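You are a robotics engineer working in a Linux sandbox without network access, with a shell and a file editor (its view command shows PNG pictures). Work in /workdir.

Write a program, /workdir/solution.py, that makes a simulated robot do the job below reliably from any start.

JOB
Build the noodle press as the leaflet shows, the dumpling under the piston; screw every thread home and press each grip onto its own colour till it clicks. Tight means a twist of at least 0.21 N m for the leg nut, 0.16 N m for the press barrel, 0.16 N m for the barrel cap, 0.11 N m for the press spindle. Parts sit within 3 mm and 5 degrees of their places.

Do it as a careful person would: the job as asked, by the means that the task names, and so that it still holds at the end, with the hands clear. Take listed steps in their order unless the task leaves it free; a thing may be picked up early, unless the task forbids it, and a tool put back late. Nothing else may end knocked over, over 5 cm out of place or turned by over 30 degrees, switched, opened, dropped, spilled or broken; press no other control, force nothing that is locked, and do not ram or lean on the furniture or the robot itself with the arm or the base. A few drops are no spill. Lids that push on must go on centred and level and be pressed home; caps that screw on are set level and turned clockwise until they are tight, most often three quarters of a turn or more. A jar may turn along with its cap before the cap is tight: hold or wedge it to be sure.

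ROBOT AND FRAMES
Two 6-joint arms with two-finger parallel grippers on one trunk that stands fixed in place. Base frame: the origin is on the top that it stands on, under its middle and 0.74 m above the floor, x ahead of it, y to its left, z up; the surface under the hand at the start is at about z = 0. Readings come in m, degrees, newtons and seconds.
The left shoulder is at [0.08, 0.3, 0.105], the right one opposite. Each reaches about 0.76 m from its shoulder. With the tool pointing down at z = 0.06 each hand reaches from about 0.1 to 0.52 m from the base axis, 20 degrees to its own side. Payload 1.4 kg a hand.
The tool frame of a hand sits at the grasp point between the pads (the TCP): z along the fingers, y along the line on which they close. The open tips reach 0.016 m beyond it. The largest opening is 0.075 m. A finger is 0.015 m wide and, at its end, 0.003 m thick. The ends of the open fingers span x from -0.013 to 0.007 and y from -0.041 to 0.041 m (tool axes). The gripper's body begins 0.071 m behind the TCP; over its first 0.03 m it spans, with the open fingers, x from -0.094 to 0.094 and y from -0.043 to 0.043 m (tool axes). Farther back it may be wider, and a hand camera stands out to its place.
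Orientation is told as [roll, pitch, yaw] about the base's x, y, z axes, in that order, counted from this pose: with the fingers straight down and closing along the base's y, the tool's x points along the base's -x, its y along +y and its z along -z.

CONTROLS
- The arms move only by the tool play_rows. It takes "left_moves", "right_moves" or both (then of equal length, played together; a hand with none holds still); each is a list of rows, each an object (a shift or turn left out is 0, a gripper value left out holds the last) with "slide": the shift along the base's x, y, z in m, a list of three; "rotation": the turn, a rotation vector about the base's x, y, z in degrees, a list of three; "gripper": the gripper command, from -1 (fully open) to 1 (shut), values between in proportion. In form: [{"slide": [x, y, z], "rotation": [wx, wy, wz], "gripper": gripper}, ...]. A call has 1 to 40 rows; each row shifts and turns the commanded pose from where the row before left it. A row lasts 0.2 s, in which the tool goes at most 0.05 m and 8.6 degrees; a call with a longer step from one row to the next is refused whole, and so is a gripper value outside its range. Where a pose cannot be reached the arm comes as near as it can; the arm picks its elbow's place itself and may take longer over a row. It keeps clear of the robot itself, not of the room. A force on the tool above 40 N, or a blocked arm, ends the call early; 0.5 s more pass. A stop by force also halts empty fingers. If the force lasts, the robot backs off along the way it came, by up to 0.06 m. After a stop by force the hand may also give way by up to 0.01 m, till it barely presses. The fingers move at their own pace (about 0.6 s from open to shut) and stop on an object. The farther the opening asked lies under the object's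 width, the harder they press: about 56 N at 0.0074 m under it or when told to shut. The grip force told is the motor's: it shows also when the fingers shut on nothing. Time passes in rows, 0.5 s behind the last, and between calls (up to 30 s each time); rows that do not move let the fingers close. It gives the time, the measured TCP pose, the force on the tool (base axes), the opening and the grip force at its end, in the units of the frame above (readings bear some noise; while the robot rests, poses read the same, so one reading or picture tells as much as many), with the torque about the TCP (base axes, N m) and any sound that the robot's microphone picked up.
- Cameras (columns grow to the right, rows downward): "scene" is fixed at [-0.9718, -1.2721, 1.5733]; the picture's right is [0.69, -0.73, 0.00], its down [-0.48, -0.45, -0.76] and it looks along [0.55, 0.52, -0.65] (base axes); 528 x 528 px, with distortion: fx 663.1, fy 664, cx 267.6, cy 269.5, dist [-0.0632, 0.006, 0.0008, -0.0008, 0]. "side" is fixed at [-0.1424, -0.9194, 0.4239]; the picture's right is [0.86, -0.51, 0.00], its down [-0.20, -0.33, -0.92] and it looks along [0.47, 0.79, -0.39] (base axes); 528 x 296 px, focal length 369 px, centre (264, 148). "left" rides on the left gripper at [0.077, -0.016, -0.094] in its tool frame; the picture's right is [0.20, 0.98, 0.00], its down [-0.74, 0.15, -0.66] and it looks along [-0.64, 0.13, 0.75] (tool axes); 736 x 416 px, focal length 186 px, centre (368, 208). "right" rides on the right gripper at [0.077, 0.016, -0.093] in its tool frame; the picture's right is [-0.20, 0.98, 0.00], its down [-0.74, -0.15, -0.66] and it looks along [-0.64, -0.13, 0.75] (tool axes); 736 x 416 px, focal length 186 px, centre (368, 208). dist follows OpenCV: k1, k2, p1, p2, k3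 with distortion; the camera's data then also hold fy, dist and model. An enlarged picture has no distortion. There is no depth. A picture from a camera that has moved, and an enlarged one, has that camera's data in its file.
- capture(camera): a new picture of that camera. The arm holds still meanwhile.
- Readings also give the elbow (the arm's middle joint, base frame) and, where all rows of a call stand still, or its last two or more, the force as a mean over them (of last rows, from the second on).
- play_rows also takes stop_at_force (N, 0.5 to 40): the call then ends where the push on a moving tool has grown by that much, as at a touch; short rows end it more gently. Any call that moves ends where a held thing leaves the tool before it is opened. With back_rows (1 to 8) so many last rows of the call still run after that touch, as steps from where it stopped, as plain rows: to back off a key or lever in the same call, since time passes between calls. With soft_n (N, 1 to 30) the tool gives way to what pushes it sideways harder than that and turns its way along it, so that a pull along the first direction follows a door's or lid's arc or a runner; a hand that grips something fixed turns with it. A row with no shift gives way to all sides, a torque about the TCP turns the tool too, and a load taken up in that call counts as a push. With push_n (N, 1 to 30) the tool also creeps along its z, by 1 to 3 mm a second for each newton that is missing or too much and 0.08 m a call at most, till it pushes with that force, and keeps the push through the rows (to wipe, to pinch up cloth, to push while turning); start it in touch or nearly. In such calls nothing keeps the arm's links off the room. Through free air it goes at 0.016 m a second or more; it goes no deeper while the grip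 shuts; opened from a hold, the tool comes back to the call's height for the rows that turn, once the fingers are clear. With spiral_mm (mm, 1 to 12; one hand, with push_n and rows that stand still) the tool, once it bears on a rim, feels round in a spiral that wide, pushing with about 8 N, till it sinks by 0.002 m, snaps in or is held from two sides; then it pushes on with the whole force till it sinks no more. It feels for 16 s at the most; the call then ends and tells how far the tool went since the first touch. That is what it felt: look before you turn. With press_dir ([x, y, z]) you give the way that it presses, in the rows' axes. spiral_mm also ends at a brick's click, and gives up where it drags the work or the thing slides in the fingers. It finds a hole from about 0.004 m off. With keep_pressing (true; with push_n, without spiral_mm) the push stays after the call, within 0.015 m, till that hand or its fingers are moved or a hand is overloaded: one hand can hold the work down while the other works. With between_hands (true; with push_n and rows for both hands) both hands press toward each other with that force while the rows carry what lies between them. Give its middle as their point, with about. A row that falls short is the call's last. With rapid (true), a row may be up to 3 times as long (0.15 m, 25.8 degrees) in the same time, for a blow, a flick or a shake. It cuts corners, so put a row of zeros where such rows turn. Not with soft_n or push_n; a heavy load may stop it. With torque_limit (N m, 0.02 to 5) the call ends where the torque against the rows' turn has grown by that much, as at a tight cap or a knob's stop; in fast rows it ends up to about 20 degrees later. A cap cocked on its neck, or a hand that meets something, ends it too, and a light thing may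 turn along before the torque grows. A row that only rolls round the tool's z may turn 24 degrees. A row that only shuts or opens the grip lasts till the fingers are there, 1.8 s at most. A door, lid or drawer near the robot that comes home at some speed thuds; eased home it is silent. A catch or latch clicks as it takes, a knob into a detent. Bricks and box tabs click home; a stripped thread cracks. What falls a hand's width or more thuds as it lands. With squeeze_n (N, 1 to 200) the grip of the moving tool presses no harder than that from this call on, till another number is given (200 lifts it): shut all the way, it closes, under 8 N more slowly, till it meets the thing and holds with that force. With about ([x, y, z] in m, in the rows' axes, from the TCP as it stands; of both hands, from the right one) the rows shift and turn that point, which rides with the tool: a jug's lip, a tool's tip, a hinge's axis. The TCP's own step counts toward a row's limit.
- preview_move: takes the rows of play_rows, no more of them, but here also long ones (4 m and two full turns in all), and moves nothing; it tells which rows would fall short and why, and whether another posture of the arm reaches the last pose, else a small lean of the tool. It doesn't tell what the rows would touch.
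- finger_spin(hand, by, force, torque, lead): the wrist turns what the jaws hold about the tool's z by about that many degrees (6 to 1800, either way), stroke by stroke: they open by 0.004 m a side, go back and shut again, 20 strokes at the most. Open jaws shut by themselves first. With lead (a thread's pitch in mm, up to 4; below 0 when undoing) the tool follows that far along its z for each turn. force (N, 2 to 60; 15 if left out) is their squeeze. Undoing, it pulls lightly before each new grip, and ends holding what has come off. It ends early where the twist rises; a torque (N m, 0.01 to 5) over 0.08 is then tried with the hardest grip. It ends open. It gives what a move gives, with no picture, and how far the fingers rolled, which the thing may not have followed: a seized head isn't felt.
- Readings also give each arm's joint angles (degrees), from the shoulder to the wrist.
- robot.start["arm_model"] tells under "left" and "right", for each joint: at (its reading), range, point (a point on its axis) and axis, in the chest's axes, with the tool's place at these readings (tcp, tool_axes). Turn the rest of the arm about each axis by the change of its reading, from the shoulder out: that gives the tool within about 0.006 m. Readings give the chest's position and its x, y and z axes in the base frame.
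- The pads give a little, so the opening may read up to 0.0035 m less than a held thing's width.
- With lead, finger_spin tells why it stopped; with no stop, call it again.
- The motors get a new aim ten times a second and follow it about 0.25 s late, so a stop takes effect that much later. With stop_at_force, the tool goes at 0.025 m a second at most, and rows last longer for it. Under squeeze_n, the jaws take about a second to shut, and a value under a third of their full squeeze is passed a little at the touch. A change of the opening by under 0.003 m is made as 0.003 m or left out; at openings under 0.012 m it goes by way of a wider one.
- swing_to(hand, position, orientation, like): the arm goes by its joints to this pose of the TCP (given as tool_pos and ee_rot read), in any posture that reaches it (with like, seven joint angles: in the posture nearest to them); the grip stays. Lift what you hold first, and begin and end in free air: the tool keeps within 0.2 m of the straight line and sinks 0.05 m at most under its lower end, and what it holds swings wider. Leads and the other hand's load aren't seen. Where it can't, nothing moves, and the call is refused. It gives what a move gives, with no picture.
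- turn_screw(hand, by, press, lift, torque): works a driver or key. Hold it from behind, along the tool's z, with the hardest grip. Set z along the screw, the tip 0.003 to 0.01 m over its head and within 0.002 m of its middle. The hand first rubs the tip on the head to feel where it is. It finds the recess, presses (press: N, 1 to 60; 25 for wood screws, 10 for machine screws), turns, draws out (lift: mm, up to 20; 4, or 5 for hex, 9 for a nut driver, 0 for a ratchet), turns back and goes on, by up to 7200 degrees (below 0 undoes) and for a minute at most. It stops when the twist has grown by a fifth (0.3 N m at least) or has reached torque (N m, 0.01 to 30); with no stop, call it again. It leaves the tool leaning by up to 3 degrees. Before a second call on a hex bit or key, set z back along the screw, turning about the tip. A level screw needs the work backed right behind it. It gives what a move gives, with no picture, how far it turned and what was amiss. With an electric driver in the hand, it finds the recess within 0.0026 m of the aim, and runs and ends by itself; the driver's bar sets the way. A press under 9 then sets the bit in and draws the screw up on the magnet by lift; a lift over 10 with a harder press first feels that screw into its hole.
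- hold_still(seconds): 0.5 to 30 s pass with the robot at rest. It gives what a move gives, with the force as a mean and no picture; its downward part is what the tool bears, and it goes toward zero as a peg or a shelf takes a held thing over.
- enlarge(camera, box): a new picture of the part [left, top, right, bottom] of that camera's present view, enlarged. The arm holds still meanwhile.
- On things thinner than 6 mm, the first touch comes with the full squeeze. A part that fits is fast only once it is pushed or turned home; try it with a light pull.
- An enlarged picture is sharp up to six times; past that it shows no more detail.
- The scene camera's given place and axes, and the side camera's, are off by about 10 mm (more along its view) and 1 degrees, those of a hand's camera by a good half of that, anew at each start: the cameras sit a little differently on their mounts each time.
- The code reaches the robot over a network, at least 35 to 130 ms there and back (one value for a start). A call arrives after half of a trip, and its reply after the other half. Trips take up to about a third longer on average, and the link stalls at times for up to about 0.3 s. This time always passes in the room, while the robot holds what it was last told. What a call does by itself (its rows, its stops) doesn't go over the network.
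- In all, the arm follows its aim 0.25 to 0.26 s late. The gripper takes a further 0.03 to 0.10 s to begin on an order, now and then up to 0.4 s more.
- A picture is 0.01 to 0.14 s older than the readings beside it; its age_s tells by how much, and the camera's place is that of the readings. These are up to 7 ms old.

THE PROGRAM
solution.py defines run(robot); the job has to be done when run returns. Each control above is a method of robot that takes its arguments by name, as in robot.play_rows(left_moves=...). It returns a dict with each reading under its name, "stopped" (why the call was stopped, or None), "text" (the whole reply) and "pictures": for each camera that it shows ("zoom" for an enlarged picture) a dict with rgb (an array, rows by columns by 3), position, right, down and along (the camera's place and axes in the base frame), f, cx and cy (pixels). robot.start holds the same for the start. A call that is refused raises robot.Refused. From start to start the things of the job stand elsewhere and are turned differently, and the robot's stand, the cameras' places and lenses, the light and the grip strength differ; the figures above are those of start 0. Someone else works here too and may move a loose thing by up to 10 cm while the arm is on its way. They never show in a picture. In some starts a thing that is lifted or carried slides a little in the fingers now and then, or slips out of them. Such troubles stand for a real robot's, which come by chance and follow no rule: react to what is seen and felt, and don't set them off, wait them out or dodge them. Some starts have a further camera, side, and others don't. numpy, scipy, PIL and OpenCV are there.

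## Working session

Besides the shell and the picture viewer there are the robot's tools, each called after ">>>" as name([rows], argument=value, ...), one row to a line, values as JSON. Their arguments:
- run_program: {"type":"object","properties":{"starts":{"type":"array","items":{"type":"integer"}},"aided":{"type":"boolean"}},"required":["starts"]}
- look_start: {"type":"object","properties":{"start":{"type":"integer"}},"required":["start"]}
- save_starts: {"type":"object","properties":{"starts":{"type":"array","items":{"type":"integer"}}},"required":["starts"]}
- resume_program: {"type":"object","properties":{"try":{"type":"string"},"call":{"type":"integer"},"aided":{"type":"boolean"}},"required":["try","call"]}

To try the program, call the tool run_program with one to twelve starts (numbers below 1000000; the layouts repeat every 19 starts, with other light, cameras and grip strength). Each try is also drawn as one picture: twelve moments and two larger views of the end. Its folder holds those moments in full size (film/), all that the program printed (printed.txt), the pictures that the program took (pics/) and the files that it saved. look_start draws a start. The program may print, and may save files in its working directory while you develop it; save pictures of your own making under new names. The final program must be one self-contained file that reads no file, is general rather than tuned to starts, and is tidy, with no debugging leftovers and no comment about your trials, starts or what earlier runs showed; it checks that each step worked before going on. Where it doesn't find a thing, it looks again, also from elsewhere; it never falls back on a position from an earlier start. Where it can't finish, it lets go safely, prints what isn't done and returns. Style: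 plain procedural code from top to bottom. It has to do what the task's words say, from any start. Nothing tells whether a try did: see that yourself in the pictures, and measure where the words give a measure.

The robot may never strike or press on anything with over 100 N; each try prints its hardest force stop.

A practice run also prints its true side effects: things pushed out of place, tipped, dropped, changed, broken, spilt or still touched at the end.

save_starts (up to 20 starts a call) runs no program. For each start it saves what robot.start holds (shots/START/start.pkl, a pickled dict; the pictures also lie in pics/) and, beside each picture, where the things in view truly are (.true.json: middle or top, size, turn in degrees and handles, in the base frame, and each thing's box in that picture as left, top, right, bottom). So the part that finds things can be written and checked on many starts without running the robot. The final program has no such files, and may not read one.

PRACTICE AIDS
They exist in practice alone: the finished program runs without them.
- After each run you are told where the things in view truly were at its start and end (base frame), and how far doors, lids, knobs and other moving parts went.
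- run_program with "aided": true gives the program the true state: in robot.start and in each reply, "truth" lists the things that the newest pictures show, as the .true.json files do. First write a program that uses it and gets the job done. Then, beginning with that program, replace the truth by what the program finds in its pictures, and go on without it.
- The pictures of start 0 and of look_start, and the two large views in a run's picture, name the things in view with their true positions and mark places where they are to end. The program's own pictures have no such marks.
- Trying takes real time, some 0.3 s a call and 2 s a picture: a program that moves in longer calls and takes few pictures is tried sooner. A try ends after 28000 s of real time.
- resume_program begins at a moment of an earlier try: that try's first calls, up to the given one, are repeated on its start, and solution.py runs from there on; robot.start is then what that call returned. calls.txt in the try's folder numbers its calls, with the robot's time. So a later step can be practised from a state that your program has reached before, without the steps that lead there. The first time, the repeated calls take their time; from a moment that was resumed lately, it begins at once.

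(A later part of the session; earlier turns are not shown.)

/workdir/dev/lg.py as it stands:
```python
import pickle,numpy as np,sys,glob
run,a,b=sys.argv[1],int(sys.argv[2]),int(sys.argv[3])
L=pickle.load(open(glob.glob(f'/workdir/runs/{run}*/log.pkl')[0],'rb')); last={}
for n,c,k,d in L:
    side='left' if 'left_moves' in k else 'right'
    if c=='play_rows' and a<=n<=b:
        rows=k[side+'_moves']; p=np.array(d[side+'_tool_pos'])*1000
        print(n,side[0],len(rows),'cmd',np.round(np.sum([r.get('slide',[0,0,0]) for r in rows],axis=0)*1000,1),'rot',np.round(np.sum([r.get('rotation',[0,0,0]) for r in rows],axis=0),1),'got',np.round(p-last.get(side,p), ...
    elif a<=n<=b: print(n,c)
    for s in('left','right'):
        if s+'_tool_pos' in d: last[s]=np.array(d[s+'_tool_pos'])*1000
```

```bash
cd /workdir && cat src/p7_handling.py
```

```text
# ---------------------------------------------------------------- taking and setting down

OPENING = 14 * MM
SEEN = 0.45
BULK = hand_balls(0.02)[::2]
GRASPS = {  # pads' place (x, y) and heights on the part, width, directions, side tilt, dislike
    "dish": [((0, 50), (19,), 2, (0,), -33, 0)],
    "leg": [((0, 0), (52, 60), 14, (0,), 0, 0)],
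    "plate": [((0, 0), (18.5, 21), 62, range(0, 120, 15), 0, 0), ((0, 52), (9, 11), 26, (90, 270), 0, 1)],
    "nut": [((0, 0), (10.5, 12), 27, (0,), 0, 0)],
    "die": [((0, 0), (15, 17), 54, (0,), 0, 0)],
    "barrel": [((0, 0), (36, 48, 62), 55, (0,), 0, 0)],
    "dumpling": [((0, 0), (31,), 42, (0,), 0, 0)],
    "piston": [((0, 0), (25, 27), 16, (0,), 0, 0)],
    "cap": [((0, 0), (22, 24), 31, (0,), 0, 0), ((0, 0), (10,), 62, (0,), 0, 0.3)],
    "spindle": [((0, 0), (56,), 16, (0, 180), 0, 0)],
}
GIRTHS = {  # the heights and widths at which a part that is tipped over can be held from any side
    "leg": ((52, 14), (62, 14), (34, 14), (12, 14), (86, 8)), "nut": ((9, 27), (6, 27)), "die": ((7.5, 54),),
    "barrel": ((48, 55), (64, 55), (32, 55)), "dumpling": ((18, 42),), "piston": ((5, 48), (22, 16)),
    "cap": ((6.5, 62), (20, 31)), "spindle": ((28, 12), (14, 12), (42, 12)),
    "red grip": ((17, 20.6), (10, 20.6)), "green grip": ((17, 20.6), (10, 20.6))}
LENGTHS = {"nut": 14, "red grip": 28, "green grip": 28}


def grasps_of(entries):
    """The tool's poses in the part's frame, the widths between the pads, and how little each is liked."""
    tools, widths, dislikes = [], [], []
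    tilts = np.arange(-30, 70, 7.5)
    for place, heights, width, yaws, side_tilt, dislike in entries:
        for rank, height in enumerate(heights):
            for yaw in yaws:
                tools.append(pose(np.array([*place, height]) * MM) @ spin(2, yaw * DEG) @ spin(0, side_tilt * DEG)
                             @ spin(1, -tilts * DEG) @ DOWNWARD @ pose(-PAD))
                widths.append(np.full(len(tilts), width * MM))
                dislikes.append(dislike + 0.3 * rank + np.abs(tilts) / 60)
    return np.concatenate(tools), np.concatenate(widths), np.concatenate(dislikes)


def grasps_all_round(name):
    """The same for a part that is tipped over."""
    tools, widths, dislikes = [], [], []
    tilts = np.arange(-180, 180, 7.5)
    for shy in (0, 2.5, 5):
        hand = raised(shy * MM) @ DOWNWARD @ pose(-PAD)
        for rank, (height, width) in enumerate(GIRTHS[kind_of(name)]):
            for yaw in (90, 270) if name == "spindle" else (0,):
                tools.append(raised(height * MM) @ spin(2, yaw * DEG) @ spin(1, -tilts * DEG) @ hand)
                widths.append(np.full(len(tilts), width * MM))
                dislikes.append(0.2 * rank + shy / 8 + np.abs(tilts - 60) / 120)
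        if kind_of(name) in LENGTHS:
            tools.append(raised(LENGTHS[kind_of(name)] / 2 * MM) @ spin(0, np.array([90, -90]) * DEG) @ hand)
            widths.append(np.full(2, LENGTHS[kind_of(name)] * MM))
            dislikes.append(np.full(2, 0.6 + shy / 8))
    return np.concatenate(tools), np.concatenate(widths), np.concatenate(dislikes)


def likenesses(name):
    """The turns that leave a part as it was."""
    turns = spin(2, np.arange(0, 360, 360 / (SHAPES[kind_of(name)]["repeats"] or 24)) * DEG)
    return np.concatenate([turns, turns @ raised(36 * MM) @ DOWNWARD]) if name == "dumpling" else turns


def strain(side, tools):
    """How awkward tool poses are for an arm; infinite where it can't take them."""
    joints = joints_for(side, tools, roughly=True)
    room, reach = joint_room(joints), length(tools[..., :2, 3] - ROOT[side][:2])
    cost = np.exp(-np.maximum(room, 0) / (8 * DEG)) + 0.25 * joints[..., 5] ** 2 + 0.8 * joints[..., 4] ** 2
    lowest = (tools[..., 2, :3] @ BULK[:, :3].T + tools[..., 2, 3:] - BULK[:, 3]).min(axis=-1)
    return np.where((room > 1.5 * DEG) & (lowest > -3 * MM), cost + (np.maximum(reach - 0.35, 0) / 0.12) ** 2, np.inf)


def drawn_back(tools, distance):
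    return tools @ raised(-distance)


def back_off_distance(name, grasp):
    """How far the open hand has to go back along its fingers to be clear of the part."""
    return np.clip(0.028 - apply(inverse(grasp), parts[name]["corners"])[:, 2].min(), 0.035, 0.07)


def path_cost(side, tools):
    """The strain of the worst of the poses along the first axis."""
    return strain(side, tools).max(axis=0)


def open_gap(width):
    return min(width + OPENING, WIDEST)


def release_gap(name, width):
    """The barrel leaves the fingers little room to open."""
    return min(width + (4.5 if name in ("dumpling", "piston") else 11) * MM, WIDEST)


def lift_of(name):
    return 0.04 if belief["parent"][name] else 0.025


def pick_poses(name, tools):
    return np.array([tools, drawn_back(tools, 0.025), drawn_back(tools, 0.05), raised(lift_of(name)) @ tools])


def place_poses(tools, frames, rise, sweep):
    """The tool where it sets a part down, as it then draws back or turns the part, and where it came from."""
    after = [frames @ spin(2, -share * sweep) @ inverse(frames) @ tools if sweep else drawn_back(tools, 0.04 * share)
             for share in (0.5, 1)]
    return np.array([tools, *after, raised(rise) @ tools])


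def crowding(side, paths, gap, skip=()):
    """What each path (the poses along the first axis) costs for lack of room; infinite where the arm would touch."""
    room = clearance(side, joints_for(side, paths), gap, skip=[OTHER[side], *skip])
    return np.where(room.min(axis=0) > 0.7 * MM, np.exp(-room.min(axis=0) / (1.5 * MM)) + np.exp(-room[-1] / (8 * MM)), np.inf)


def plan_move(name, goals, rise, sweep=0.0, sides=SIDES):
    """The cheapest arm and grasp, as a tool pose in the part's frame, that takes the part to one of the goals."""
    upright = lean(where(name) @ likenesses(name)).min() < 25 * DEG and lean(goals).min() < 25 * DEG
    all_round = kind_of(name) in GIRTHS and not (upright and kind_of(name) in GRASPS)
    grasps, widths, dislikes = grasps_all_round(name) if all_round else grasps_of(GRASPS[kind_of(name)])
    dislikes += rig["unrest"] * chance.random(len(dislikes))
    turned_grasps = likenesses(name)[None] @ grasps[:, None]
    picks = pick_poses(name, where(name) @ turned_grasps)
    places = place_poses(goals[None] @ grasps[:, None], goals[None], rise, sweep)
    best = {"cost": np.inf}
    for side in sides:
        pick_costs, place_costs = 0.5 * path_cost(side, picks), path_cost(side, places)
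        pick_costs += rig["unrest"] * (chance.random(pick_costs.shape[1]) + chance.random())
        bounds = pick_costs.min(axis=1) + place_costs.min(axis=1) + dislikes
        for number in np.argsort(bounds):
            if not bounds[number] < best["cost"] - 0.3:
                break
            gap, ways = open_gap(widths[number]), np.argsort(place_costs[number])[:12]
            pick_costs[number] += crowding(side, picks[:3, number], gap)
            if pick_costs[number].min() == np.inf:
                continue
            cramped = crowding(side, places[:, number, ways], release_gap(name, widths[number]), [name])
            place_cost = (place_costs[number, ways] + cramped).min()
            costs = pick_costs[number] + place_cost + dislikes[number]
            for way in np.argsort(costs):
                if costs[way] < best["cost"] and permitted(side, picks[2::-1, number, way], gap + 4 * MM):
                    best = {"side": side, "grasp": turned_grasps[number, way], "width": widths[number], "gap": gap,
                            "cost": costs[way], "placing": place_cost + dislikes[number]}
    return best if best["cost"] < np.inf else None


def crooked_grasps(side, name, straight, gap):
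    """Bends these grasps a little, round by round, to find room for the hand; tells the best with what they are worth."""
    limits = np.array([5 * MM, 0, 2 * MM, 28 * DEG, 4 * DEG, 28 * DEG])
    skews = chance.uniform(-1, 1, (len(straight), 6))
    for _ in range(3):
        grasps = straight @ pose(PAD) @ nudge(skews * limits) @ pose(-PAD)
        paths = pick_poses(name, where(name) @ grasps)[:3]
        kept = np.flatnonzero(path_cost(side, paths) < np.inf)[:800]
        if not len(kept):
            return
        room = clearance(side, joints_for(side, paths[:, kept]), gap, skip=[OTHER[side]]).min(axis=0)
        worth = np.minimum(room / MM, 2.5) - 0.7 * length(skews[kept]) ** 2
        yield worth.max(), grasps[kept[worth.argmax()]]
        chosen = np.repeat(kept[np.argsort(-worth)[:20]], 20)
        straight, skews = straight[chosen], np.clip(skews[chosen] + 0.25 * chance.normal(size=(len(chosen), 6)), -1, 1)


def plan_rescue(name):
    """Any grasp at all that gets hold of an awkwardly lying part."""
    grasps, widths, _ = grasps_all_round(name) if kind_of(name) in GIRTHS else grasps_of(GRASPS[kind_of(name)])
    plans = []
    for side in SIDES:
        for width in np.unique(widths):
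            straight = chance.choice(likenesses(name), 12000) @ chance.choice(grasps[widths == width], 12000)
            gap = min(width + chance.uniform(6, 12) * MM, WIDEST)
            plans += [{"side": side, "grasp": grasp, "width": width, "gap": gap, "cost": chance.random() * rig["unrest"] - worth,
                       "crooked": True} for worth, grasp in crooked_grasps(side, name, straight, gap) if worth > -4]
    for plan in sorted(plans, key=lambda one: one["cost"]):
        if permitted(plan["side"], pick_poses(name, where(name) @ plan["grasp"])[2::-1], plan["gap"] + 4 * MM):
            return plan
    raise Trouble("no grasp was found")


def settle(side, tool, near=0.5 * MM):
    """Brings the tool to a true pose close by, making up for the joints' friction."""
    for _ in range(3):
        miss = twist_of(inverse(where(side)) @ tool)
        if length(miss[:3]) < near and length(miss[3:]) < near / 0.08:
            return
        play(side, joints_for(side, tool), 0.5)


def inspect(side, *names, around=None):
    """Fits the named parts, and others that show, in a close-up; tells how well the named ones matched."""
    picture = close_up(side, np.vstack([corners_of(name) for name in names]) if around is None else around, 1.5)
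    matches = track_all(picture, dict.fromkeys(names)) if picture else {}
    return [matches.get(name) or 0.0 for name in names]


def look_from_elsewhere(side, name):
    """Takes the camera to a fresh view of the part, and tells how well it matches there."""
    park(OTHER[side])
    points = apply(where(name), np.vstack(parts[name]["edges"])[::3, :3])
    steep = (68, 90) if belief["parent"][name] == "barrel" and name != "cap" else (25, 85)
    further = max(rig["floor"] - middle_of(name)[2], 0)
    choices = np.vstack([viewpoints(side, middle_of(name), (0.11 + further, 0.22 + further), steep) for _ in range(2)])
    if not len(choices):
        return 0.0
    choices = choices[np.argsort(length(choices - arms[side]["joints"]))[:50]]
    eyes = (true_chain(side, choices)[:, 6] @ belief["value"][side + " camera"])[:, :3, 3]
    shown = np.array([np.mean(~hidden_by_parts(eye, points)) for eye in eyes])
    for index in np.argsort(-shown / (1 + 0.15 * length(choices - arms[side]["joints"])))[:3]:
        if travel(side, choices[index]):
            return inspect(side, belief["parent"][name] or name, name, around=corners_of(name))[1]
    return 0.0


def confirm(side, name):
    """Makes sure that a part which the hand has let go of shows where it is believed to be."""
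    if inspect(side, belief["parent"][name] or name, name, around=corners_of(name))[1] > SEEN:
        return
    withdraw(side)
    for slack in (1, 3):
        doubt(name, slack * spread(1, 1, 1.5, 2))
        if look_from_elsewhere(side, name) > SEEN:
            return
    lose(name)
    raise Trouble("it is not where it was put")


def wrong_way_round(side, name):
    """Whether a close-up shows that the part lies the other way round; the belief then follows."""
    picture = close_up(side, corners_of(name), 1.9) if name != "dumpling" else None
    if picture is None:
        return False
    scores = []
    for _ in range(2):
        result = fit_loosely(name, picture, spread(2.5, 2.5, 2, 2)) or {"match": 0, "extent": 0}
        edges = result["extent"] * max(result["match"] - 0.35, 0)
        scores.append(pin_colours(picture, where(name)) if name == "spindle" else edges)
        turn_round(name)
    if scores[1] < (scores[0] + 0.35 if name == "spindle" else 1.07 * scores[0] + 1):
        return False
    turn_round(name)
    loosen(name, spread(2.5, 2.5, 2, 2))
    track(name, picture)
    return True


def grip_part(side, name, plan):
    """Shuts the hand on the part; the dumpling is squashed only so far that it keeps no dent."""
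    soft = name == "dumpling"
    set_gap(side, plan["width"] - 5.5 * MM if soft else 0, squeeze_n=200)
    if arms[side]["grip"] < 1 if soft else abs(arms[side]["gap"] - plan["width"] + 1.5 * MM) > 4 * MM:
        doubt(name, spread(3, 1, 1, 3))
        raise Trouble("the fingers did not close on it")
    doubt(name, np.array([0.5 * MM, 2 * MM, 0.5 * MM, 1.5 * DEG, 1 * DEG, 2 * DEG]), plan["grasp"] @ pose(PAD))
    rig["taken from"][name] = belief["parent"][name], belief["value"][name]
    attach(name, side)
    arms[side]["held width"] = plan["width"]


def note_squared(side, name, grasp):
    """Takes in that the pads have centred the part between them, and have squared it up if its sides are flat."""
    flat = (0.25 if kind_of(name) == "leg" else 1.5) * DEG
    if name not in ("dish", "dumpling"):
        constrain(name, side, inverse(grasp), np.array([0.1, 0.3 * MM, 0.1, flat, 1, flat]), grasp @ pose(PAD))


def check_held(side, name, match):
    """Makes sure that the part shows in the hand, if need be where it has slid or swung to."""
    for _ in range(2):
        if match > SEEN - 0.1:
            return
        loosen(name, np.array([8 * MM, 1 * MM, 8 * MM, 2 * DEG, 25 * DEG, 2 * DEG]))
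        match = inspect(side, name)[0]
    if match < SEEN and arms[side]["grip"] < 1:
        lose(name)
    if match < SEEN:
        raise Trouble("it does not show in the hand")


def approach(name, plan):
    """Brings the open hand before the part and makes sure that the part is still there."""
    side, grasp = plan["side"], plan["grasp"]
    back = back_off_distance(name, grasp)
    park(OTHER[side])
    set_gap(side, plan["gap"], squeeze_n=200)
    while back > 0.02 and strain(side, drawn_back(where(name) @ grasp, back)) == np.inf:
        back -= 0.005
    if not travel(side, joints_for(side, drawn_back(where(name) @ grasp, back))):
        raise Trouble("the way to it is blocked")
    look_round(side, LOOSE_PARTS)
    if name in parts and inspect(side, name)[0] < 0.4:
        lose(name)
    if name not in parts or length(miss_of(side, drawn_back(where(name) @ grasp, back))[:3]) > 0.02:
        raise Trouble("it is no longer where it was")
    if (name in rig["last seen"] or "grip" in name) and wrong_way_round(side, name):
        raise Trouble("it lies the other way round")
    if not permitted(side, pick_poses(name, where(name) @ grasp)[2::-1], plan["gap"]):
        raise Trouble("the hand would come too near the robot's body")
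    settle(side, drawn_back(where(name) @ grasp, back), 1.5 * MM)


def take(name, plan):
    """Picks the part up as planned."""
    side, grasp, lift = plan["side"], plan["grasp"], lift_of(name)
    approach(name, plan)
    if slide_to(side, drawn_back(where(name) @ grasp, 0.008), 0.4):
        raise Trouble("the hand met something")
    inspect(side, name)
    slide_to(side, where(name) @ grasp, 0.3)
    settle(side, where(name) @ grasp, 0.8 * MM)
    grip_part(side, name, plan)
    inspect(side, name)
    lifted = raised(lift) @ where(side)
    upward = "crooked" not in plan and permitted(side, lifted[None], arms[side]["gap"])
    slide_to(side, lifted if upward else raised(3 * MM) @ drawn_back(where(side), 0.045), 0.3)
    if "crooked" in plan:
        loosen(name, spread(2, 2, 10, 10))
    else:
        doubt(name, spread(0.3, 0.3, 0.7, 0.7))
        note_squared(side, name, grasp)
    check_held(side, name, inspect(side, name)[0])


def reachable_goals(side, name, goals, rise, sweep=0.0):
    """The numbers of the goals to which the held part can be taken, the handiest first."""
    places = place_poses(tool_for(name, goals), goals, rise, sweep)
    costs = path_cost(side, places) + rig["unrest"] * chance.random(len(goals))
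    ways = np.argsort(costs)[:24]
    room = clearance(side, joints_for(side, places[:, ways]), arms[side]["gap"] + 0.006).min(axis=0)
    costs = np.where(room > -1.5 * MM, costs[ways] + np.exp(-room.clip(-0.01) / (1.5 * MM)), np.inf)
    return ways[np.argsort(costs)[:np.isfinite(costs).sum()]]


def hover(side, name, goals, rise, sweep=0.0):
    """Carries the held part to that height over the best of the goals and tells which."""
    for way in reachable_goals(side, name, goals, rise, sweep)[:3]:
        if travel(side, joints_for(side, raised(rise) @ tool_for(name, goals[way]))):
            doubt(name, spread(0.2, 0.2, 0.5, 0.5))
            return way
    raise Trouble("its place can't be reached with this grasp")


def tool_for(name, frame):
    """The tool's pose that puts the held part at this one."""
    return frame @ inverse(belief["value"][name])


def miss_of(name, frame):
    """What the part lacks of being at this pose, along and about the pose's axes."""
    return twist_of(inverse(frame) @ where(name))


def let_go(side, name, holder):
    """Opens the hand; the part stays with the holder, or on the table."""
    attach(name, holder)
    set_gap(side, release_gap(name, arms[side]["held width"]), squeeze_n=200)


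def draw_back(side, back=0.04):
    """Takes the hand back along its fingers, and on till it has room."""
    while back > 0.005 and strain(side, drawn_back(where(side), back)) == np.inf:
        back -= 0.005
    slide_to(side, drawn_back(where(side), back), 0.5)
    get_clear(side)


def lower(side, name, frame):
    """Lowers the held part till it is at that pose or sits on something."""
    for _ in range(12):
        above = (where(name) - frame)[2, 3]
        step = min(above + 1.2 * MM, 4.5 * MM)
        slide_to(side, raised(-step) @ where(side), 0.1)
        if above < 3.3 * MM or above - (where(name) - frame)[2, 3] < 0.3 * step:
            return


def withdraw(side):
    """Takes a hand away from whatever it is near."""
    if held_by(side):
        for _ in range(4):
            if room_at(side, arms[side]["joints"][None])[0] < 4 * MM:
                slide_to(side, raised(0.015) @ where(side), 0.3)
        get_clear(side)
    elif room_at(side, arms[side]["joints"][None])[0] < 0.7 * TRAVEL_ROOM or arms[side]["grip"] > 2:
        set_gap(side, min(arms[side]["gap"] + 0.012, WIDEST), squeeze_n=200)
        draw_back(side)


def free_places(name, sides):
    """Bare places on the table for the part, those that are handiest for these arms first."""
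    cells = np.stack(np.meshgrid(np.arange(0.06, 0.44, 0.02), np.arange(-0.6, 0.6, 0.02), 0), axis=-1).reshape(-1, 3)
    room = np.min([distance_to(model, apply(inverse(where(other)), cells + 0.005 * UP))
                   for other, model in parts.items() if other != name], axis=0)
    room = np.minimum(room, length(cells - where("base")[:3, 3]) - 0.125) - parts[name]["radius"]
    on_mat = (length(cells[:, None] - rig["mat"]) < parts[name]["radius"] + 0.012).sum(axis=1) > 2
    reaches = np.array([length((cells - ROOT[side])[:, :2]) for side in sides])
    costs = np.square(np.maximum(reaches - 0.26, 0.2 - reaches).clip(0) / 0.12).sum(axis=0) + 2 * np.exp(-room / 0.025)
    costs += chance.uniform(0, 0.3, len(cells))
    usable = np.flatnonzero((room > 0.015) & ~on_mat)
    return cells[usable[np.argsort(costs[usable])]]


def come_to_rest(name, frame):
    """The pose in which a part comes to lie that is let go on the table at this one."""
    turns = spin(2, np.array([0, np.pi])) if name == "spindle" else likenesses(name)
    rests = spin(0, np.array(TIPS[kind_of(name)]) * DEG)[:, None] @ turns
    top = max(rests[..., 2, :3].reshape(-1, 3) @ frame[:3, :3].T, key=lambda direction: direction[2])
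    rocked = Rotation.align_vectors(UP, top)[0].as_matrix() @ frame[:3, :3]
    return pose(apply(frame, parts[name]["middle"]) * [1, 1, 0]) @ on_table(name, pose(axes=rocked))


def set_down(side, name, frames):
    """Sets the held part down on the table at the best of these poses."""
    frame = frames[hover(side, name, frames, 0.02)]
    inspect(side, name)
    slide_to(side, tool_for(name, raised(5 * MM) @ frame), 0.3)
    lower(side, name, frame)
    let_go(side, name, None)
    draw_back(side)
    believe(name, come_to_rest(name, where(name)), FIXED)
    loosen(name, spread(2.5, 0.3, 0.3, 3))
    confirm(side, name)


def put_aside(side, name):
    """Sets the held part down on a bare place: in a way that it can rest if the hand allows that, else as it is held."""
    places = pose(free_places(name, [side])[:24:4])[:, None, None]
    rests = np.array([frame for _, frame in resting_poses(name, True)])
    as_held = spin(2, np.arange(0, 360, 15) * DEG) @ on_table(name, pose(axes=where(name)[:3, :3]))
    frames = (places @ rests[:, None] @ likenesses(name)).reshape(-1, 4, 4)
    if not len(reachable_goals(side, name, frames, 0.02)):
        frames = (places @ as_held).reshape(-1, 4, 4)
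    set_down(side, name, frames)
```

```bash
cd /workdir && cat src/pa_job.py src/p8_fitting.py
```

```text
# ---------------------------------------------------------------- the job

STEPS = (  # the leaflet's order: each part, what it goes on, and its seat's height there in mm
    ("dish", "base", 14), ("leg 1", "base", 14), ("leg 2", "base", 14), ("leg 3", "base", 14), ("plate", "base", 84.4),
    ("nut 1", "leg 1", 80.4), ("nut 2", "leg 2", 80.4), ("nut 3", "leg 3", 80.4), ("die", "plate", 10),
    ("barrel", "plate", 10), ("dumpling", "barrel", 3), ("piston", "barrel", 39), ("cap", "barrel", 68),
    ("spindle", "cap", 6), ("red grip", "spindle", 61.3), ("green grip", "spindle", 61.3))
PINCH_GAP = 0.06
PINCHED = 0.0364
HANDY = 1.7
ATTEMPTS = 12


def seats_of(name, height):
    """The poses in its holder's frame at which the part is in place."""
    if "grip" in name:
        return pose([PIN_X[name.split()[0]] * MM, 0, height * MM]) @ likenesses(name)
    if "leg" not in name:
        return raised(height * MM) @ likenesses("nut" if name in ("spindle", "dumpling") else name)
    sockets = spin(2, LEG_ANGLES) @ pose([0.08, 0, height * MM])
    taken = [belief["value"][other][:2, 3] for other in rig["done"] if "leg" in other]
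    return np.concatenate([socket @ likenesses(name) for socket in sockets
                           if all(length(socket[:2, 3] - place) > 0.03 for place in taken)])


def seat_under(name, holder, seats):
    """The seat on which the part sits, or in whose thread; None if it is elsewhere."""
    offsets = inverse(where(holder) @ seats) @ where(name)
    best = np.argmin(length(offsets[:, :3, 3]) + 0.01 * np.abs(heading(offsets)))
    centred = length(offsets[best, :2, 3]) < (4 if name in ("dish", "dumpling") else 2.5) * MM
    highest = ENTRIES[kind_of(name)][0] + (2.5 if name == "spindle" else 0.5) if kind_of(name) in THREADS else 10 if "grip" in name else 2.5
    entered = offsets[best, 2, 3] < highest * MM
    return seats[best] if centred and entered and lean(offsets[best]) < 5 * DEG else None


def goals_of(name, holder, seats):
    """Where the hand has to take the part, from how far above it comes, and how far it then has to turn it."""
    mouth, release = ENTRIES[kind_of(name)][:2]
    sweep = {"nut": 30, "barrel": 60, "cap": 60, "spindle": 30}.get(kind_of(name), 0) * DEG
    return where(holder) @ seats @ raised(release * MM), (mouth - release + 12) * MM, sweep


def plan_from(name, frame, goals):
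    """The plan to take the part to the goals, if it lay at this pose."""
    value, parent = belief["value"][name], belief["parent"][name]
    belief["value"][name], belief["parent"][name] = frame, None
    plan = plan_move(name, *goals)
    belief["value"][name], belief["parent"][name] = value, parent
    return plan


def nearest_arm(point):
    return "left" if point[1] > 0 else "right"


def handy_rests(name, goals, limit):
    """Poses on the table, each with those that look the same, from which the part can be taken handily to the goals."""
    places = free_places(name, [nearest_arm(middle_of(name)), nearest_arm(where("base")[:3, 3])])
    fallen = lean(where(name) @ likenesses(name)).min() > 25 * DEG
    tips = [tip for tip in TIPS[kind_of(name)] if tip == 0 or fallen and tip * DEG < max(100 * DEG, lean(where(name)) + 0.3)]
    tips = tips or TIPS[kind_of(name)]
    for number, place in enumerate(places[:80:2]):
        rests = [frame for tip, frame in resting_poses(name, True) if tip == tips[number % len(tips)]]
        rest = rests[chance.integers(len(rests))]
        onward = plan_from(name, pose(place) @ rest, goals)
        if onward and onward["placing"] < min(limit, HANDY + 0.1 * number) and onward["cost"] < 2 * HANDY + 0.1 * number:
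            leans = (0, -9, 9) if lean(rest) > 45 * DEG and name != "spindle" else (0,)
            frames = [pose(place) @ on_table(name, pose(axes=rest[:3, :3]) @ spin(0, one * DEG)) for one in leans]
            yield np.concatenate([frame @ likenesses(name) for frame in frames])


def plan_shift(name, goals, limit, depth=2):
    """A plan, with its poses, to set the part down where it can be taken on to the goals, if need be by more shifts."""
    plans, beyond_reach = [], []
    for _, frames in zip(range(10), handy_rests(name, goals, limit)):
        plan = plan_move(name, frames, 0.02)
        if plan and plan["cost"] < 2 * HANDY:
            return plan, frames
        plans += [(plan, frames)] if plan else []
        beyond_reach.append(frames)
    if depth and beyond_reach and not plans:
        return plan_shift(name, (np.concatenate(beyond_reach[:3]), 0.02), np.inf, depth - 1)
    return min(plans, key=lambda one: one[0]["cost"], default=(None, None))


def bring(name, holder, seats):
    """Gets the part into a hand and over one of its seats; tells the arm and that seat."""
    plan = plan_move(name, *goals_of(name, holder, seats))
    for shifts in range(4):
        if plan and plan["cost"] + plan["placing"] < (3 + shifts) * HANDY and plan["placing"] < (1 + shifts / 2) * HANDY:
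            break
        shift, frames = plan_shift(name, goals_of(name, holder, seats), plan["placing"] - 0.7 if plan else np.inf)
        if shift:
            take(name, shift)
            set_down(shift["side"], name, frames)
        elif plan:
            break
        else:
            rescue = plan_rescue(name)
            take(name, rescue)
            put_aside(rescue["side"], name)
        plan = plan_move(name, *goals_of(name, holder, seats))
    if plan is None:
        raise Trouble("no grasp was found")
    take(name, plan)
    for _ in range(3):
        in_hand = belief["value"][name]
        seat = seats[hover(plan["side"], name, *goals_of(name, holder, seats))]
        look_at_fit(plan["side"], name, holder, seat)
        if length(twist_of(inverse(in_hand) @ belief["value"][name])[3:]) < 8 * DEG:
            break
    return plan["side"], seat


def plan_pinch(name):
    """The arm and the grasp with which a level hand has one finger over a grip and the other under the bar."""
    ways = spin(2, np.arange(0, 360, 7.5) * DEG)[:, None] @ spin(0, np.array([90, -90]) * DEG)
    grasps = (raised(10 * MM) @ ways @ pose(-PAD / 2)).reshape(-1, 4, 4)
    paths = pick_poses(name, where(name) @ grasps)[:3]
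    costs = np.array([path_cost(side, paths) + crowding(side, paths, PINCH_GAP) for side in SIDES])
    costs += rig["unrest"] * chance.random(costs.shape)
    for arm, way in zip(*np.unravel_index(np.argsort(costs, axis=None)[:20], costs.shape)):
        if costs[arm, way] < np.inf and permitted(SIDES[arm], paths[::-1, way], PINCH_GAP):
            return SIDES[arm], grasps[way]
    raise Trouble("the hand can't get at it")


def press_home(name):
    """Squeezes a grip down its pin till it clicks, and with that hold makes sure that the spindle is still tight."""
    side, grasp = plan_pinch(name)
    park(OTHER[side])
    set_gap(side, PINCH_GAP, squeeze_n=200)
    if not travel(side, joints_for(side, drawn_back(where(name) @ grasp, 0.05))):
        raise Trouble("the way to it is blocked")
    for back in (0.03, 0.0):
        if min(inspect(side, "spindle", name)) < SEEN - 0.1:
            confirm(side, name)
            raise Trouble("it does not show well")
        slide_to(side, drawn_back(where(name) @ grasp, back), 0.3)
        settle(side, drawn_back(where(name) @ grasp, back), 1 * MM + back / 30)
    set_gap(side, 0)
    if abs(arms[side]["gap"] - PINCHED) < 3 * MM:
        tighten(side, "spindle", 8 * NIP, 0.33)
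    set_gap(side, PINCH_GAP)
    doubt(name, spread(0.1, 3, 0.5, 0))
    draw_back(side)
    confirm(side, name)
    if not rig["clicked"]:
        raise Trouble("it did not click")


def put_in(name, holder, seats):
    """Takes the part as far into its place as the hand can, and lets go; tells the arm."""
    rig["clicked"] = False
    side, seat = bring(name, holder, seats)
    if "grip" in name and wrong_way_round(side, holder):
        raise Trouble("the pins stand the other way round")
    if not enter(side, name, holder, seat):
        raise Trouble("it did not go in")
    if name == "dumpling":
        settle(side, tool_for(name, where(holder) @ seat @ raised(ENTRIES[name][1] * MM)))
    let_go(side, name, holder)
    doubt("base", spread(0.4, 0, 0, 0.2))
    doubt(name, spread(3, 1.5, 2, 2))
    note_coaxial(name, holder, seat)
    if name == "dumpling":
        believe(name, seat, spread(2, 0.5, 0.5, 1), holder)
    if kind_of(name) not in THREADS:
        draw_back(side)
    confirm(side, name)
    return side


def find(name, holder, seats):
    """Looks for a part that is not where it was: where it may have dropped back or in, then all over the table."""
    last = rig["last seen"].get(name, where("base"))[:3, 3]
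    seat = seats[np.argmin(length((where(holder) @ seats)[:, :3, 3] - last))]
    guesses = [(holder, seat @ raised(ENTRIES[kind_of(name)][1] * MM * (kind_of(name) in THREADS)))]
    rig["floor"] = 0.1
    for parent, frame in guesses + [rig["taken from"][name]] if name in rig["taken from"] else ():
        if name not in parts and length(((where(parent) @ frame)[:3, 3] - last)[:2]) < 0.04:
            add_part(name, frame, spread(2, 1, 1.5, 3), parent)
            if look_from_elsewhere(nearest_arm(last), name) < SEEN + 0.15:
                del parts[name]
    if name in parts:
        return
    reach, views = 0.1 + 0.12 * rig["unrest"], round(2 + 5 * rig["unrest"])
    if not explore([name], last * [1, 1, 0], reach, views, fallen=True) and not comb(name, last * [1, 1, 0], 3):
        raise Trouble("it was not found")
    side = nearest_arm(middle_of(name))
    match = look_from_elsewhere(side, name)
    if (inspect(side, name)[0] if wrong_way_round(side, name) else match) < SEEN + 0.1:
        del parts[name]
        raise Trouble("what was taken for it is something else")


def recover():
    """Frees both hands after a step that went wrong."""
    for side in SIDES:
        withdraw(side)
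        for name in held_by(side):
            put_aside(side, name)


def install(name, holder, height):
    """Does one step of the leaflet, trying again after any trouble; tells whether it is done."""
    for attempt in range(ATTEMPTS):
        rig["unrest"] = 0.4 * attempt
        try:
            if attempt:
                recover()
            if "base" not in parts:
                rig["floor"] = 0.1
                find_base()
            seats, side = seats_of(name, height), nearest_arm(middle_of("base"))
            if name not in parts:
                find(name, holder, seats)
            elif attempt and belief["parent"][name] == holder:
                doubt("base", spread(1.5, 0, 0, 0.7))
                doubt(name, spread(1, 1, 1, 2))
                look_from_elsewhere(side, name)
            rig["floor"] = 0.0
            if seat_under(name, holder, seats) is None:
                side = put_in(name, holder, seats)
            seat = seat_under(name, holder, seats)
            if seat is None:
                raise Trouble("it does not sit in its place")
            if kind_of(name) in THREADS:
                screw_home(side, name, holder, seat)
            if "grip" in name:
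                press_home(name)
            rig["done"].append(name)
            return True
        except Exception as trouble:
            print(f"{name}: {trouble}")
    return False


def leave():
    """Sets down what is still held and takes both hands away from the press."""
    for _ in range(3):
        try:
            recover()
            if all([park(side) for side in SIDES]):
                return
        except Exception as trouble:
            print(f"leaving: {trouble}")


def run(robot):
    wake(robot)
    try:
        take_stock()
        for step in STEPS:
            if not install(*step) and "grip" not in step[0]:
                break
    except Trouble as trouble:
        print(trouble)
    leave()
    missing = [name for name, _, _ in STEPS if name not in rig["done"]]
    print("Not done: " + ", ".join(missing) if missing else "The press is built.")


# ---------------------------------------------------------------- putting parts in

ENTRIES = {
    # heights over the seat in mm at which the part meets its mouth and at which the hand has taken it far enough,
    # the radius of the fit (below 0 if the part has the hole), and the tilt in degrees with which it is worked in
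    "dish": (3.5, 0, 40, 0),
    "leg": (22, 0, 9.9, 15),
    "plate": (25.6, 0, -4.75, 0),
    "nut": (15.6, 7, -4, 12),
    "die": (7, 0, 27, 6),
    "barrel": (7, 5.6, -31, 6),
    "dumpling": (75, 54, 21, 0),
    "piston": (39, 2, 24, 7),
    "cap": (10, 8, -28, 6),
    "spindle": (21, 18, 6, 0),
    "red grip": (17.7, 4, -3.8, 12),
    "green grip": (17.7, 4, -3.8, 12),
}


def move_part(side, name, frames, pace=0.5):
    """Takes the held part through these poses."""
    return play(side, joints_for(side, tool_for(name, frames)), pace)


def tipped(name, mouth, azimuth, shift, height, share=1.0):
    """The part over its mouth, tipped toward the azimuth, its lowest point that far past the wall and that high."""
    radius, tilt = ENTRIES[kind_of(name)][2:]
    toe = pose([abs(radius) * MM, 0, 0])
    return (mouth @ spin(2, azimuth) @ pose([np.sign(radius) * shift, 0, height]) @ toe @ spin(1, share * tilt * DEG)
            @ inverse(toe) @ spin(2, -azimuth))


def tip_in(side, name, mouth, azimuth):
    """Dips one edge of the part past the rim, slides it against the wall and stands the part up."""
    radius, tilt = ENTRIES[kind_of(name)][2:]
    aside, dip = min(3.5, 0.5 * abs(radius)) * MM, min(2.2, abs(radius) * tilt * DEG) * MM
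    for height in (7 * MM, 2.5 * MM, -dip):
        move_part(side, name, tipped(name, mouth, azimuth, -aside, height))
    move_part(side, name, tipped(name, mouth, azimuth, 5 * MM, -dip), 0.08)
    upright = [tipped(name, mouth, azimuth, 4.5 * MM, -dip - (1 - share) * 2 * MM, share) for share in (0.5, 0)]
    move_part(side, name, np.array([*upright, mouth @ raised(-5 * MM)]), 0.3)


def tipping_ways(side, name, mouth):
    """The azimuths toward which the part can be tipped, the easiest first; a grip must not push the spindle loose."""
    azimuths = np.arange(45, 405, 90 if kind_of(name) == "leg" else 30) * DEG
    if "grip" in name:
        pushes = -(mouth @ spin(2, azimuths))[:, :3, 0]
        azimuths = azimuths[np.cross((mouth - where("spindle"))[:3, 3], pushes)[:, 2] < 0.012]
    tools = tool_for(name, np.array([[tipped(name, mouth, one, shift, -2 * MM) for one in azimuths] for shift in (-4 * MM, 6 * MM)]))
    costs = path_cost(side, tools)
    room = clearance(side, joints_for(side, tools[0]), arms[side]["gap"])
    return [azimuths[index] for index in np.argsort(costs) if costs[index] < np.inf and room[index] > -0.5 * MM]


def work_down(side, name, frame):
    """Lowers a part that has entered, and rocks a leg or the plate where it jams on the way."""
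    lower(side, name, frame)
    for _ in range(3 * (kind_of(name) in ("leg", "plate"))):
        if not 2 * MM < miss_of(name, frame)[2] < (ENTRIES[kind_of(name)][0] - 4) * MM:
            return
        angles = np.linspace(0, 4 * np.pi, 25)[1:]
        sway = np.c_[np.cos(angles), np.sin(angles), -angles / 8, np.sin(angles), np.cos(angles), np.sin(angles / 2)]
        move_part(side, name, where(name) @ nudge(sway * spread(2, 2, 1.5, 1)), 0.25)
        lower(side, name, frame)


def slack_of(name):
    """How far off its seat's axis a part may seem to be when it has gone in."""
    return {"dish": 3.5, "dumpling": 4, "piston": 2}.get(name, 1.4) * MM


def aim_at(side, name, mouth, attempt, felt):
    """Where to try the mouth this time; pictures err most along the line of sight, which the rim's felt height shows."""
    sight = mouth[:3, 3] - where(side + " camera")[:3, 3]
    sight /= length(sight)
    unsure = min(attempt, 4) / 4
    deeper = felt * sight[2] / max(sight[2] ** 2, 0.25) * chance.uniform(1 - unsure, 1) + chance.normal() * unsure * 0.8 * MM
    aside = chance.normal(size=6) * unsure * spread(0.5, 0, 0, min(1.5, 0.04 / parts[name]["girth"]))
    return pose(deeper * sight) @ mouth @ nudge(aside)


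def push_in(side, name, mouth):
    """Centres the part over the mouth and lowers it straight; a level hand, as on a grip, gives way the most."""
    move_part(side, name, mouth @ raised(5 * MM))
    settle(side, tool_for(name, mouth @ raised(2 * MM)), 0.7 * MM)
    move_part(side, name, mouth @ raised((-8 if "grip" in name else -4.5) * MM), 0.05)
    if name == "spindle":
        move_part(side, name, mouth @ raised(-4 * MM) @ spin(2, -np.array([5, 10, 15, 20]) * DEG), 0.5)


def holds_fast(side):
    """Pulls lightly, and tells whether the held part has caught in its thread."""
    heights = []
    for _ in range(3):
        slide_to(side, raised(2.5 * MM) @ where(side), 0.1)
        heights.append(where(side)[2, 3])
    if heights[-1] - heights[0] > 3 * MM:
        return False
    slide_to(side, raised(-1 * MM) @ where(side), 0.1)
    return True


def enter(side, name, holder, seat):
    """Works the held part into the mouth over its seat, as far as the hand can take it; tells whether it went in."""
    height, enough, _, tilt = ENTRIES[kind_of(name)]
    shallow = height - enough < 3.2
    by_turns = shallow or "grip" in name
    felt = 0.0
    for attempt in range(8):
        mouth = aim_at(side, name, where(holder) @ seat @ raised(height * MM), attempt, felt)
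        ways = tipping_ways(side, name, mouth) if tilt and not (by_turns and attempt % 2 == 0) else []
        if ways:
            tip_in(side, name, mouth, ways[attempt // (1 + by_turns) % min(len(ways), 4)])
        else:
            push_in(side, name, mouth)
        doubt("base", spread(0.4, 0, 0, 0.2))
        for needed in (2.5 * MM, 0.8 * MM):
            if miss_of(name, mouth)[2] < -needed and not shallow:
                work_down(side, name, where(holder) @ seat @ raised(enough * MM))
                if miss_of(name, mouth)[2] < -6.5 * MM and length(miss_of(name, mouth)[:2]) < 5 * MM:
                    return True
            look_at_fit(side, name, holder, seat)
            mouth = where(holder) @ seat @ raised(height * MM)
            miss = miss_of(name, mouth)
            centred = length(miss[:2]) < slack_of(name) * (1 + attempt / 6)
            if centred and name != "spindle" and miss[2] < (0 if shallow else -min(6, 0.6 * (height - enough))) * MM:
                return True
            if shallow or not centred or miss[2] > -0.8 * MM:
                break
        if kind_of(name) in THREADS and holds_fast(side):
            return True
        felt = np.clip(miss[2] + 0.4 * MM, -2 * MM, 2 * MM)
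        slide_to(side, raised(8 * MM - miss_of(name, mouth)[2]) @ where(side), 0.2)
        look_at_fit(side, name, holder, seat)
    slide_to(side, raised(0.025) @ where(side), 0.2)
    return False


def look_at_fit(side, name, holder, seat):
    around = np.vstack([corners_of(name), apply(where(holder) @ seat, parts[name]["corners"])])
    matches = inspect(side, holder, name, around=around)
    if rig["base astray"] and matches[0] < SEEN:
        lose("base")
        raise Trouble("the base is no longer where it was")
    check_held(side, name, matches[1])
```

```bash
cd /workdir && sed -n '/take leg 1 left cost 2.29/,/DONE leg 1/p' runs/074*/trace.txt | cut -c1-170; python dev/lg.py 074 268 290 | cut -c1-220
```

```text
[242 t332] take leg 1 left cost 2.29 placing 1.15 tilt 68 [0.096 0.535 0.007]
   [247 t335] way round leg 1 0.94
   [247 t335] way round leg 1 0.78
   [262 t356] fit [ 1.6  0.4 32.2  0.2 -0.5] [ 1.7  0.7 31.7  0.5 -0.8] F[ 0  2 -3] T-0.04 g13.2 [([0.224, 0.027], 118.0, 1, 0.044)]
   [268 t365] SLID leg 1 0.96 [-0.3  8.7  0.3 10.5  0.7 -0.2]
   [268 t365] fit [-0.5 -3.9 22.  -1.6 -0.3] [-0.3  3.8 22.5  8.8  0.4] F[0 0 0] T0.00 g13.2 [([0.223, 0.024], 118.0, 3, 0.034)]
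   [270 t367] fit [-0.6  5.2 28.3  9.7  0.7] [ 0.   4.2 27.8  8.7  0.5] F[ 0 -2 -2] T-0.02 g13.2 [([0.223, 0.026], 118.0, 4, 0.04)]
   [278] stopped in row 4 (left hand): the arm was blocked (hand on something outside); the commanded pose is now the measured one
   [279] stopped in row 4 (left hand): the force on the tool passed its limit at 56 N (the readings are from after the stop); the commanded pose is now the measured one
   [279 t382] lowered [ 0.7 -2.   5.9 -0.5  0.4] F[-6 11 15] T-0.18 g13.2 [([0.221, 0.028], 118.0, 3, 0.02)]
   [280] stopped in row 6 (left hand): the force on the tool passed its limit at 50 N (the readings are from after the stop); the commanded pose is now the measured one
   [281] stopped in row 4 (left hand): the force on the tool passed its limit at 49 N (the readings are from after the stop); the commanded pose is now the measured one
   [281 t386] lowered [-0.4 -2.3  6.1 -0.3 -1.3] F[-2  9 13] T-0.28 g13.2 [([0.22, 0.027], 119.0, 3, 0.019)]
   [282] stopped in row 7 (left hand): the force on the tool passed its limit at 47 N (the readings are from after the stop); the commanded pose is now the measured one
   [283] stopped in row 4 (left hand): the force on the tool passed its limit at 47 N (the readings are from after the stop); the commanded pose is now the measured one
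   [283 t389] lowered [ 0.6 -3.7 10.4 -1.7 -2.3] F[-4  8 12] T-0.38 g13.2 [([0.22, 0.026], 119.0, 4, 0.022)]
   [284] stopped in row 7 (left hand): the force on the tool passed its limit at 70 N (the readings are from after the stop); the commanded pose is now the measured one
   [285] stopped in row 4 (left hand): the force on the tool passed its limit at 49 N (the readings are from after the stop); the commanded pose is now the measured one
   [285 t393] lowered [ 0.2 -2.2 10.9 -1.7 -3.1] F[ 3 -1  4] T-0.52 g13.5 [([0.218, 0.027], 118.0, 4, 0.022)]
   [285 t393] entered [ 0.2 -2.2 10.9 -1.7 -3.1] F[ 3 -1  4] T-0.52 g13.5
leg 1: it does not sit in its place
   [291 t400] looked from elsewhere leg 1 0.63 [([0.22, 0.027], 118.0, 0, 0.014)]
[291 t400] take leg 1 left cost 2.30 placing 0.66 tilt 15 [0.221 0.031 0.023]
   [297 t407] way round leg 1 0.93
   [297 t407] way round leg 1 0.91
   [302] stopped in row 4 (left hand): the force on the tool passed its limit at 48 N (the readings are from after the stop); the commanded pose is now the measured one
   [303] stopped in row 4 (left hand): the force on the tool passed its limit at 51 N (the readings are from after the stop); the commanded pose is now the measured one
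   [304] stopped in row 4 (left hand): the force on the tool passed its limit at 52 N (the readings are from after the stop); the commanded pose is now the measured one
   [312 t428] fit [ 3.3  0.1 33.9  0.4 -0.7] [ 2.8 -0.1 33.6  0.2  0.2] F[ 2 -3 -1] T-0.03 g13.5 [([0.22, 0.029], -152.0, 0, 0.047)]
   [322 t444] lowered [ 0.4  0.7  0.7 -0.4  0.2] F[ 1 -1  7] T0.03 g13.5 [([0.22, 0.026], -152.0, 0, 0.014)]
   [322 t444] entered [ 0.4  0.7  0.7 -0.4  0.2] F[ 1 -1  7] T0.03 g13.5
[326 t450] DONE leg 1 [([0.22, 0.027], -153.0, 0, 0.014)]
268 enlarge
269 l 4 cmd [ 1.9 -1.9 12. ] rot [-1.  -0.3  0.4] got [-0.2  0.5  6. ] F [0.2, -1.6, -2.0] gap 0.0132  {} 
270 enlarge
271 l 5 cmd [6.2 1.4 0.7] rot [-2.6 11.2  0.7] got [5.9 1.3 0.3] F [-2.9, 0.9, -1.9] gap 0.0132  {} 
272 l 2 cmd [ 3.1 -0.9 -0.9] rot [-0.6 -2.2 -0.6] got [-0.1  0.4 -3.6] F [-0.5, -0.7, 0.2] gap 0.0132  {} 
273 l 2 cmd [ 0.7 -0.2 -3.8] rot [-0.2 -0.1  0. ] got [ 3.  -1.  -1.5] F [-0.8, -0.9, 2.0] gap 0.0132  {} 
274 l 5 cmd [ 8.5 -3.2  1.7] rot [-0.2 -0.2  0. ] got [ 3.6 -1.3 -3.8] F [-6.4, 6.0, 1.3] gap 0.0132  {} 
275 l 9 cmd [-19.9   8.3 -12.1] rot [ -3.6 -13.3   1.1] got [-15.3   4.3  -5.2] F [1.8, -3.1, 0.1] gap 0.0132  {} 
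276 l 5 cmd [ 0.8 -1.7 -1.6] rot [-0.6 -0.8 -0.4] got [ 0.  -0.9 -4.9] F [-0.6, 0.5, 2.2] gap 0.0132  {} 
277 l 4 cmd [ 0.2 -0.4 -4.8] rot [ 0.1 -0.2  0.4] got [ 0.9 -0.7 -2.9] F [-2.6, 5.4, 5.0] gap 0.0132  {} 
278 l 4 cmd [ 0.7 -0.7 -2.7] rot [-0.5 -0.3  0.1] got [ 0.2  0.  -2.9] F [-4.9, 9.8, 16.4] gap 0.0132 stopped in row 4 (left hand): the arm was blocked (hand on something outside); the commanded pose is now the measured 
279 l 4 cmd [ 0.1 -0.1 -4.1] rot [-0.2 -0.2  0.1] got [-0.3 -0.3 -0.1] F [-6.0, 10.9, 15.3] gap 0.0132 stopped in row 4 (left hand): the force on the tool passed its limit at 56 N (the readings are from after the stop); 
280 l 15 cmd [ 3.4  2.2 -3.8] rot [-0.6  1.9  0.2] got [-1.3 -1.2  1.1] F [-5.6, 8.3, 16.2] gap 0.0132 stopped in row 6 (left hand): the force on the tool passed its limit at 50 N (the readings are from after the stop); 
281 l 4 cmd [ 0.2 -0.1 -4.1] rot [-0.2 -0.1  0.1] got [-0.9 -0.7 -0.8] F [-2.4, 9.4, 12.9] gap 0.0132 stopped in row 4 (left hand): the force on the tool passed its limit at 49 N (the readings are from after the stop); t
282 l 15 cmd [ 3.5  2.4 -3.7] rot [-0.7  1.9  0.3] got [-0.5 -0.6  4.3] F [0.0, 2.9, 1.2] gap 0.0132 stopped in row 7 (left hand): the force on the tool passed its limit at 47 N (the readings are from after the stop); th
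283 l 4 cmd [ 0.1 -0.  -4.1] rot [-0.2 -0.1  0.1] got [ 0.4  0.3 -0.5] F [-4.1, 8.2, 12.2] gap 0.0132 stopped in row 4 (left hand): the force on the tool passed its limit at 47 N (the readings are from after the stop); t
284 l 15 cmd [ 3.6  2.4 -3.7] rot [-0.7  1.9  0.2] got [-1.8  0.9  0.6] F [1.1, 7.9, 5.7] gap 0.0135 stopped in row 7 (left hand): the force on the tool passed its limit at 70 N (the readings are from after the stop); th
285 l 4 cmd [ 0.2 -0.  -4.1] rot [-0.3 -0.1  0.1] got [ 0.  -0.3 -0.2] F [3.1, -0.9, 3.8] gap 0.0135 stopped in row 4 (left hand): the force on the tool passed its limit at 49 N (the readings are from after the stop); th
286 l 1 cmd [0 0 0] rot [0 0 0] got [-0.4  0.7  0.4] F [-0.3, 0.3, 0.0] gap 0.0245  {'squeeze_n': 200} 
287 l 2 cmd [-3.4  6.4 -1.5] rot [0.4 0.6 0.2] got [-3.7  6.4  0.9] F [2.1, -1.2, -0.8] gap 0.0245  {} 
288 l 5 cmd [ 0.6 34.2 15.7] rot [ 4.6  7.2 -4.9] got [ 2.3 35.4 14.1] F [-1.8, -0.8, -2.2] gap 0.0245  {} 
289 enlarge
290 l 6 cmd [-2.1 -8.5 46.6] rot [13.5 22.3 13.2] got [-2.4 -9.2 45.7] F [0.0, 2.4, -1.9] gap 0.0245  {} 
```

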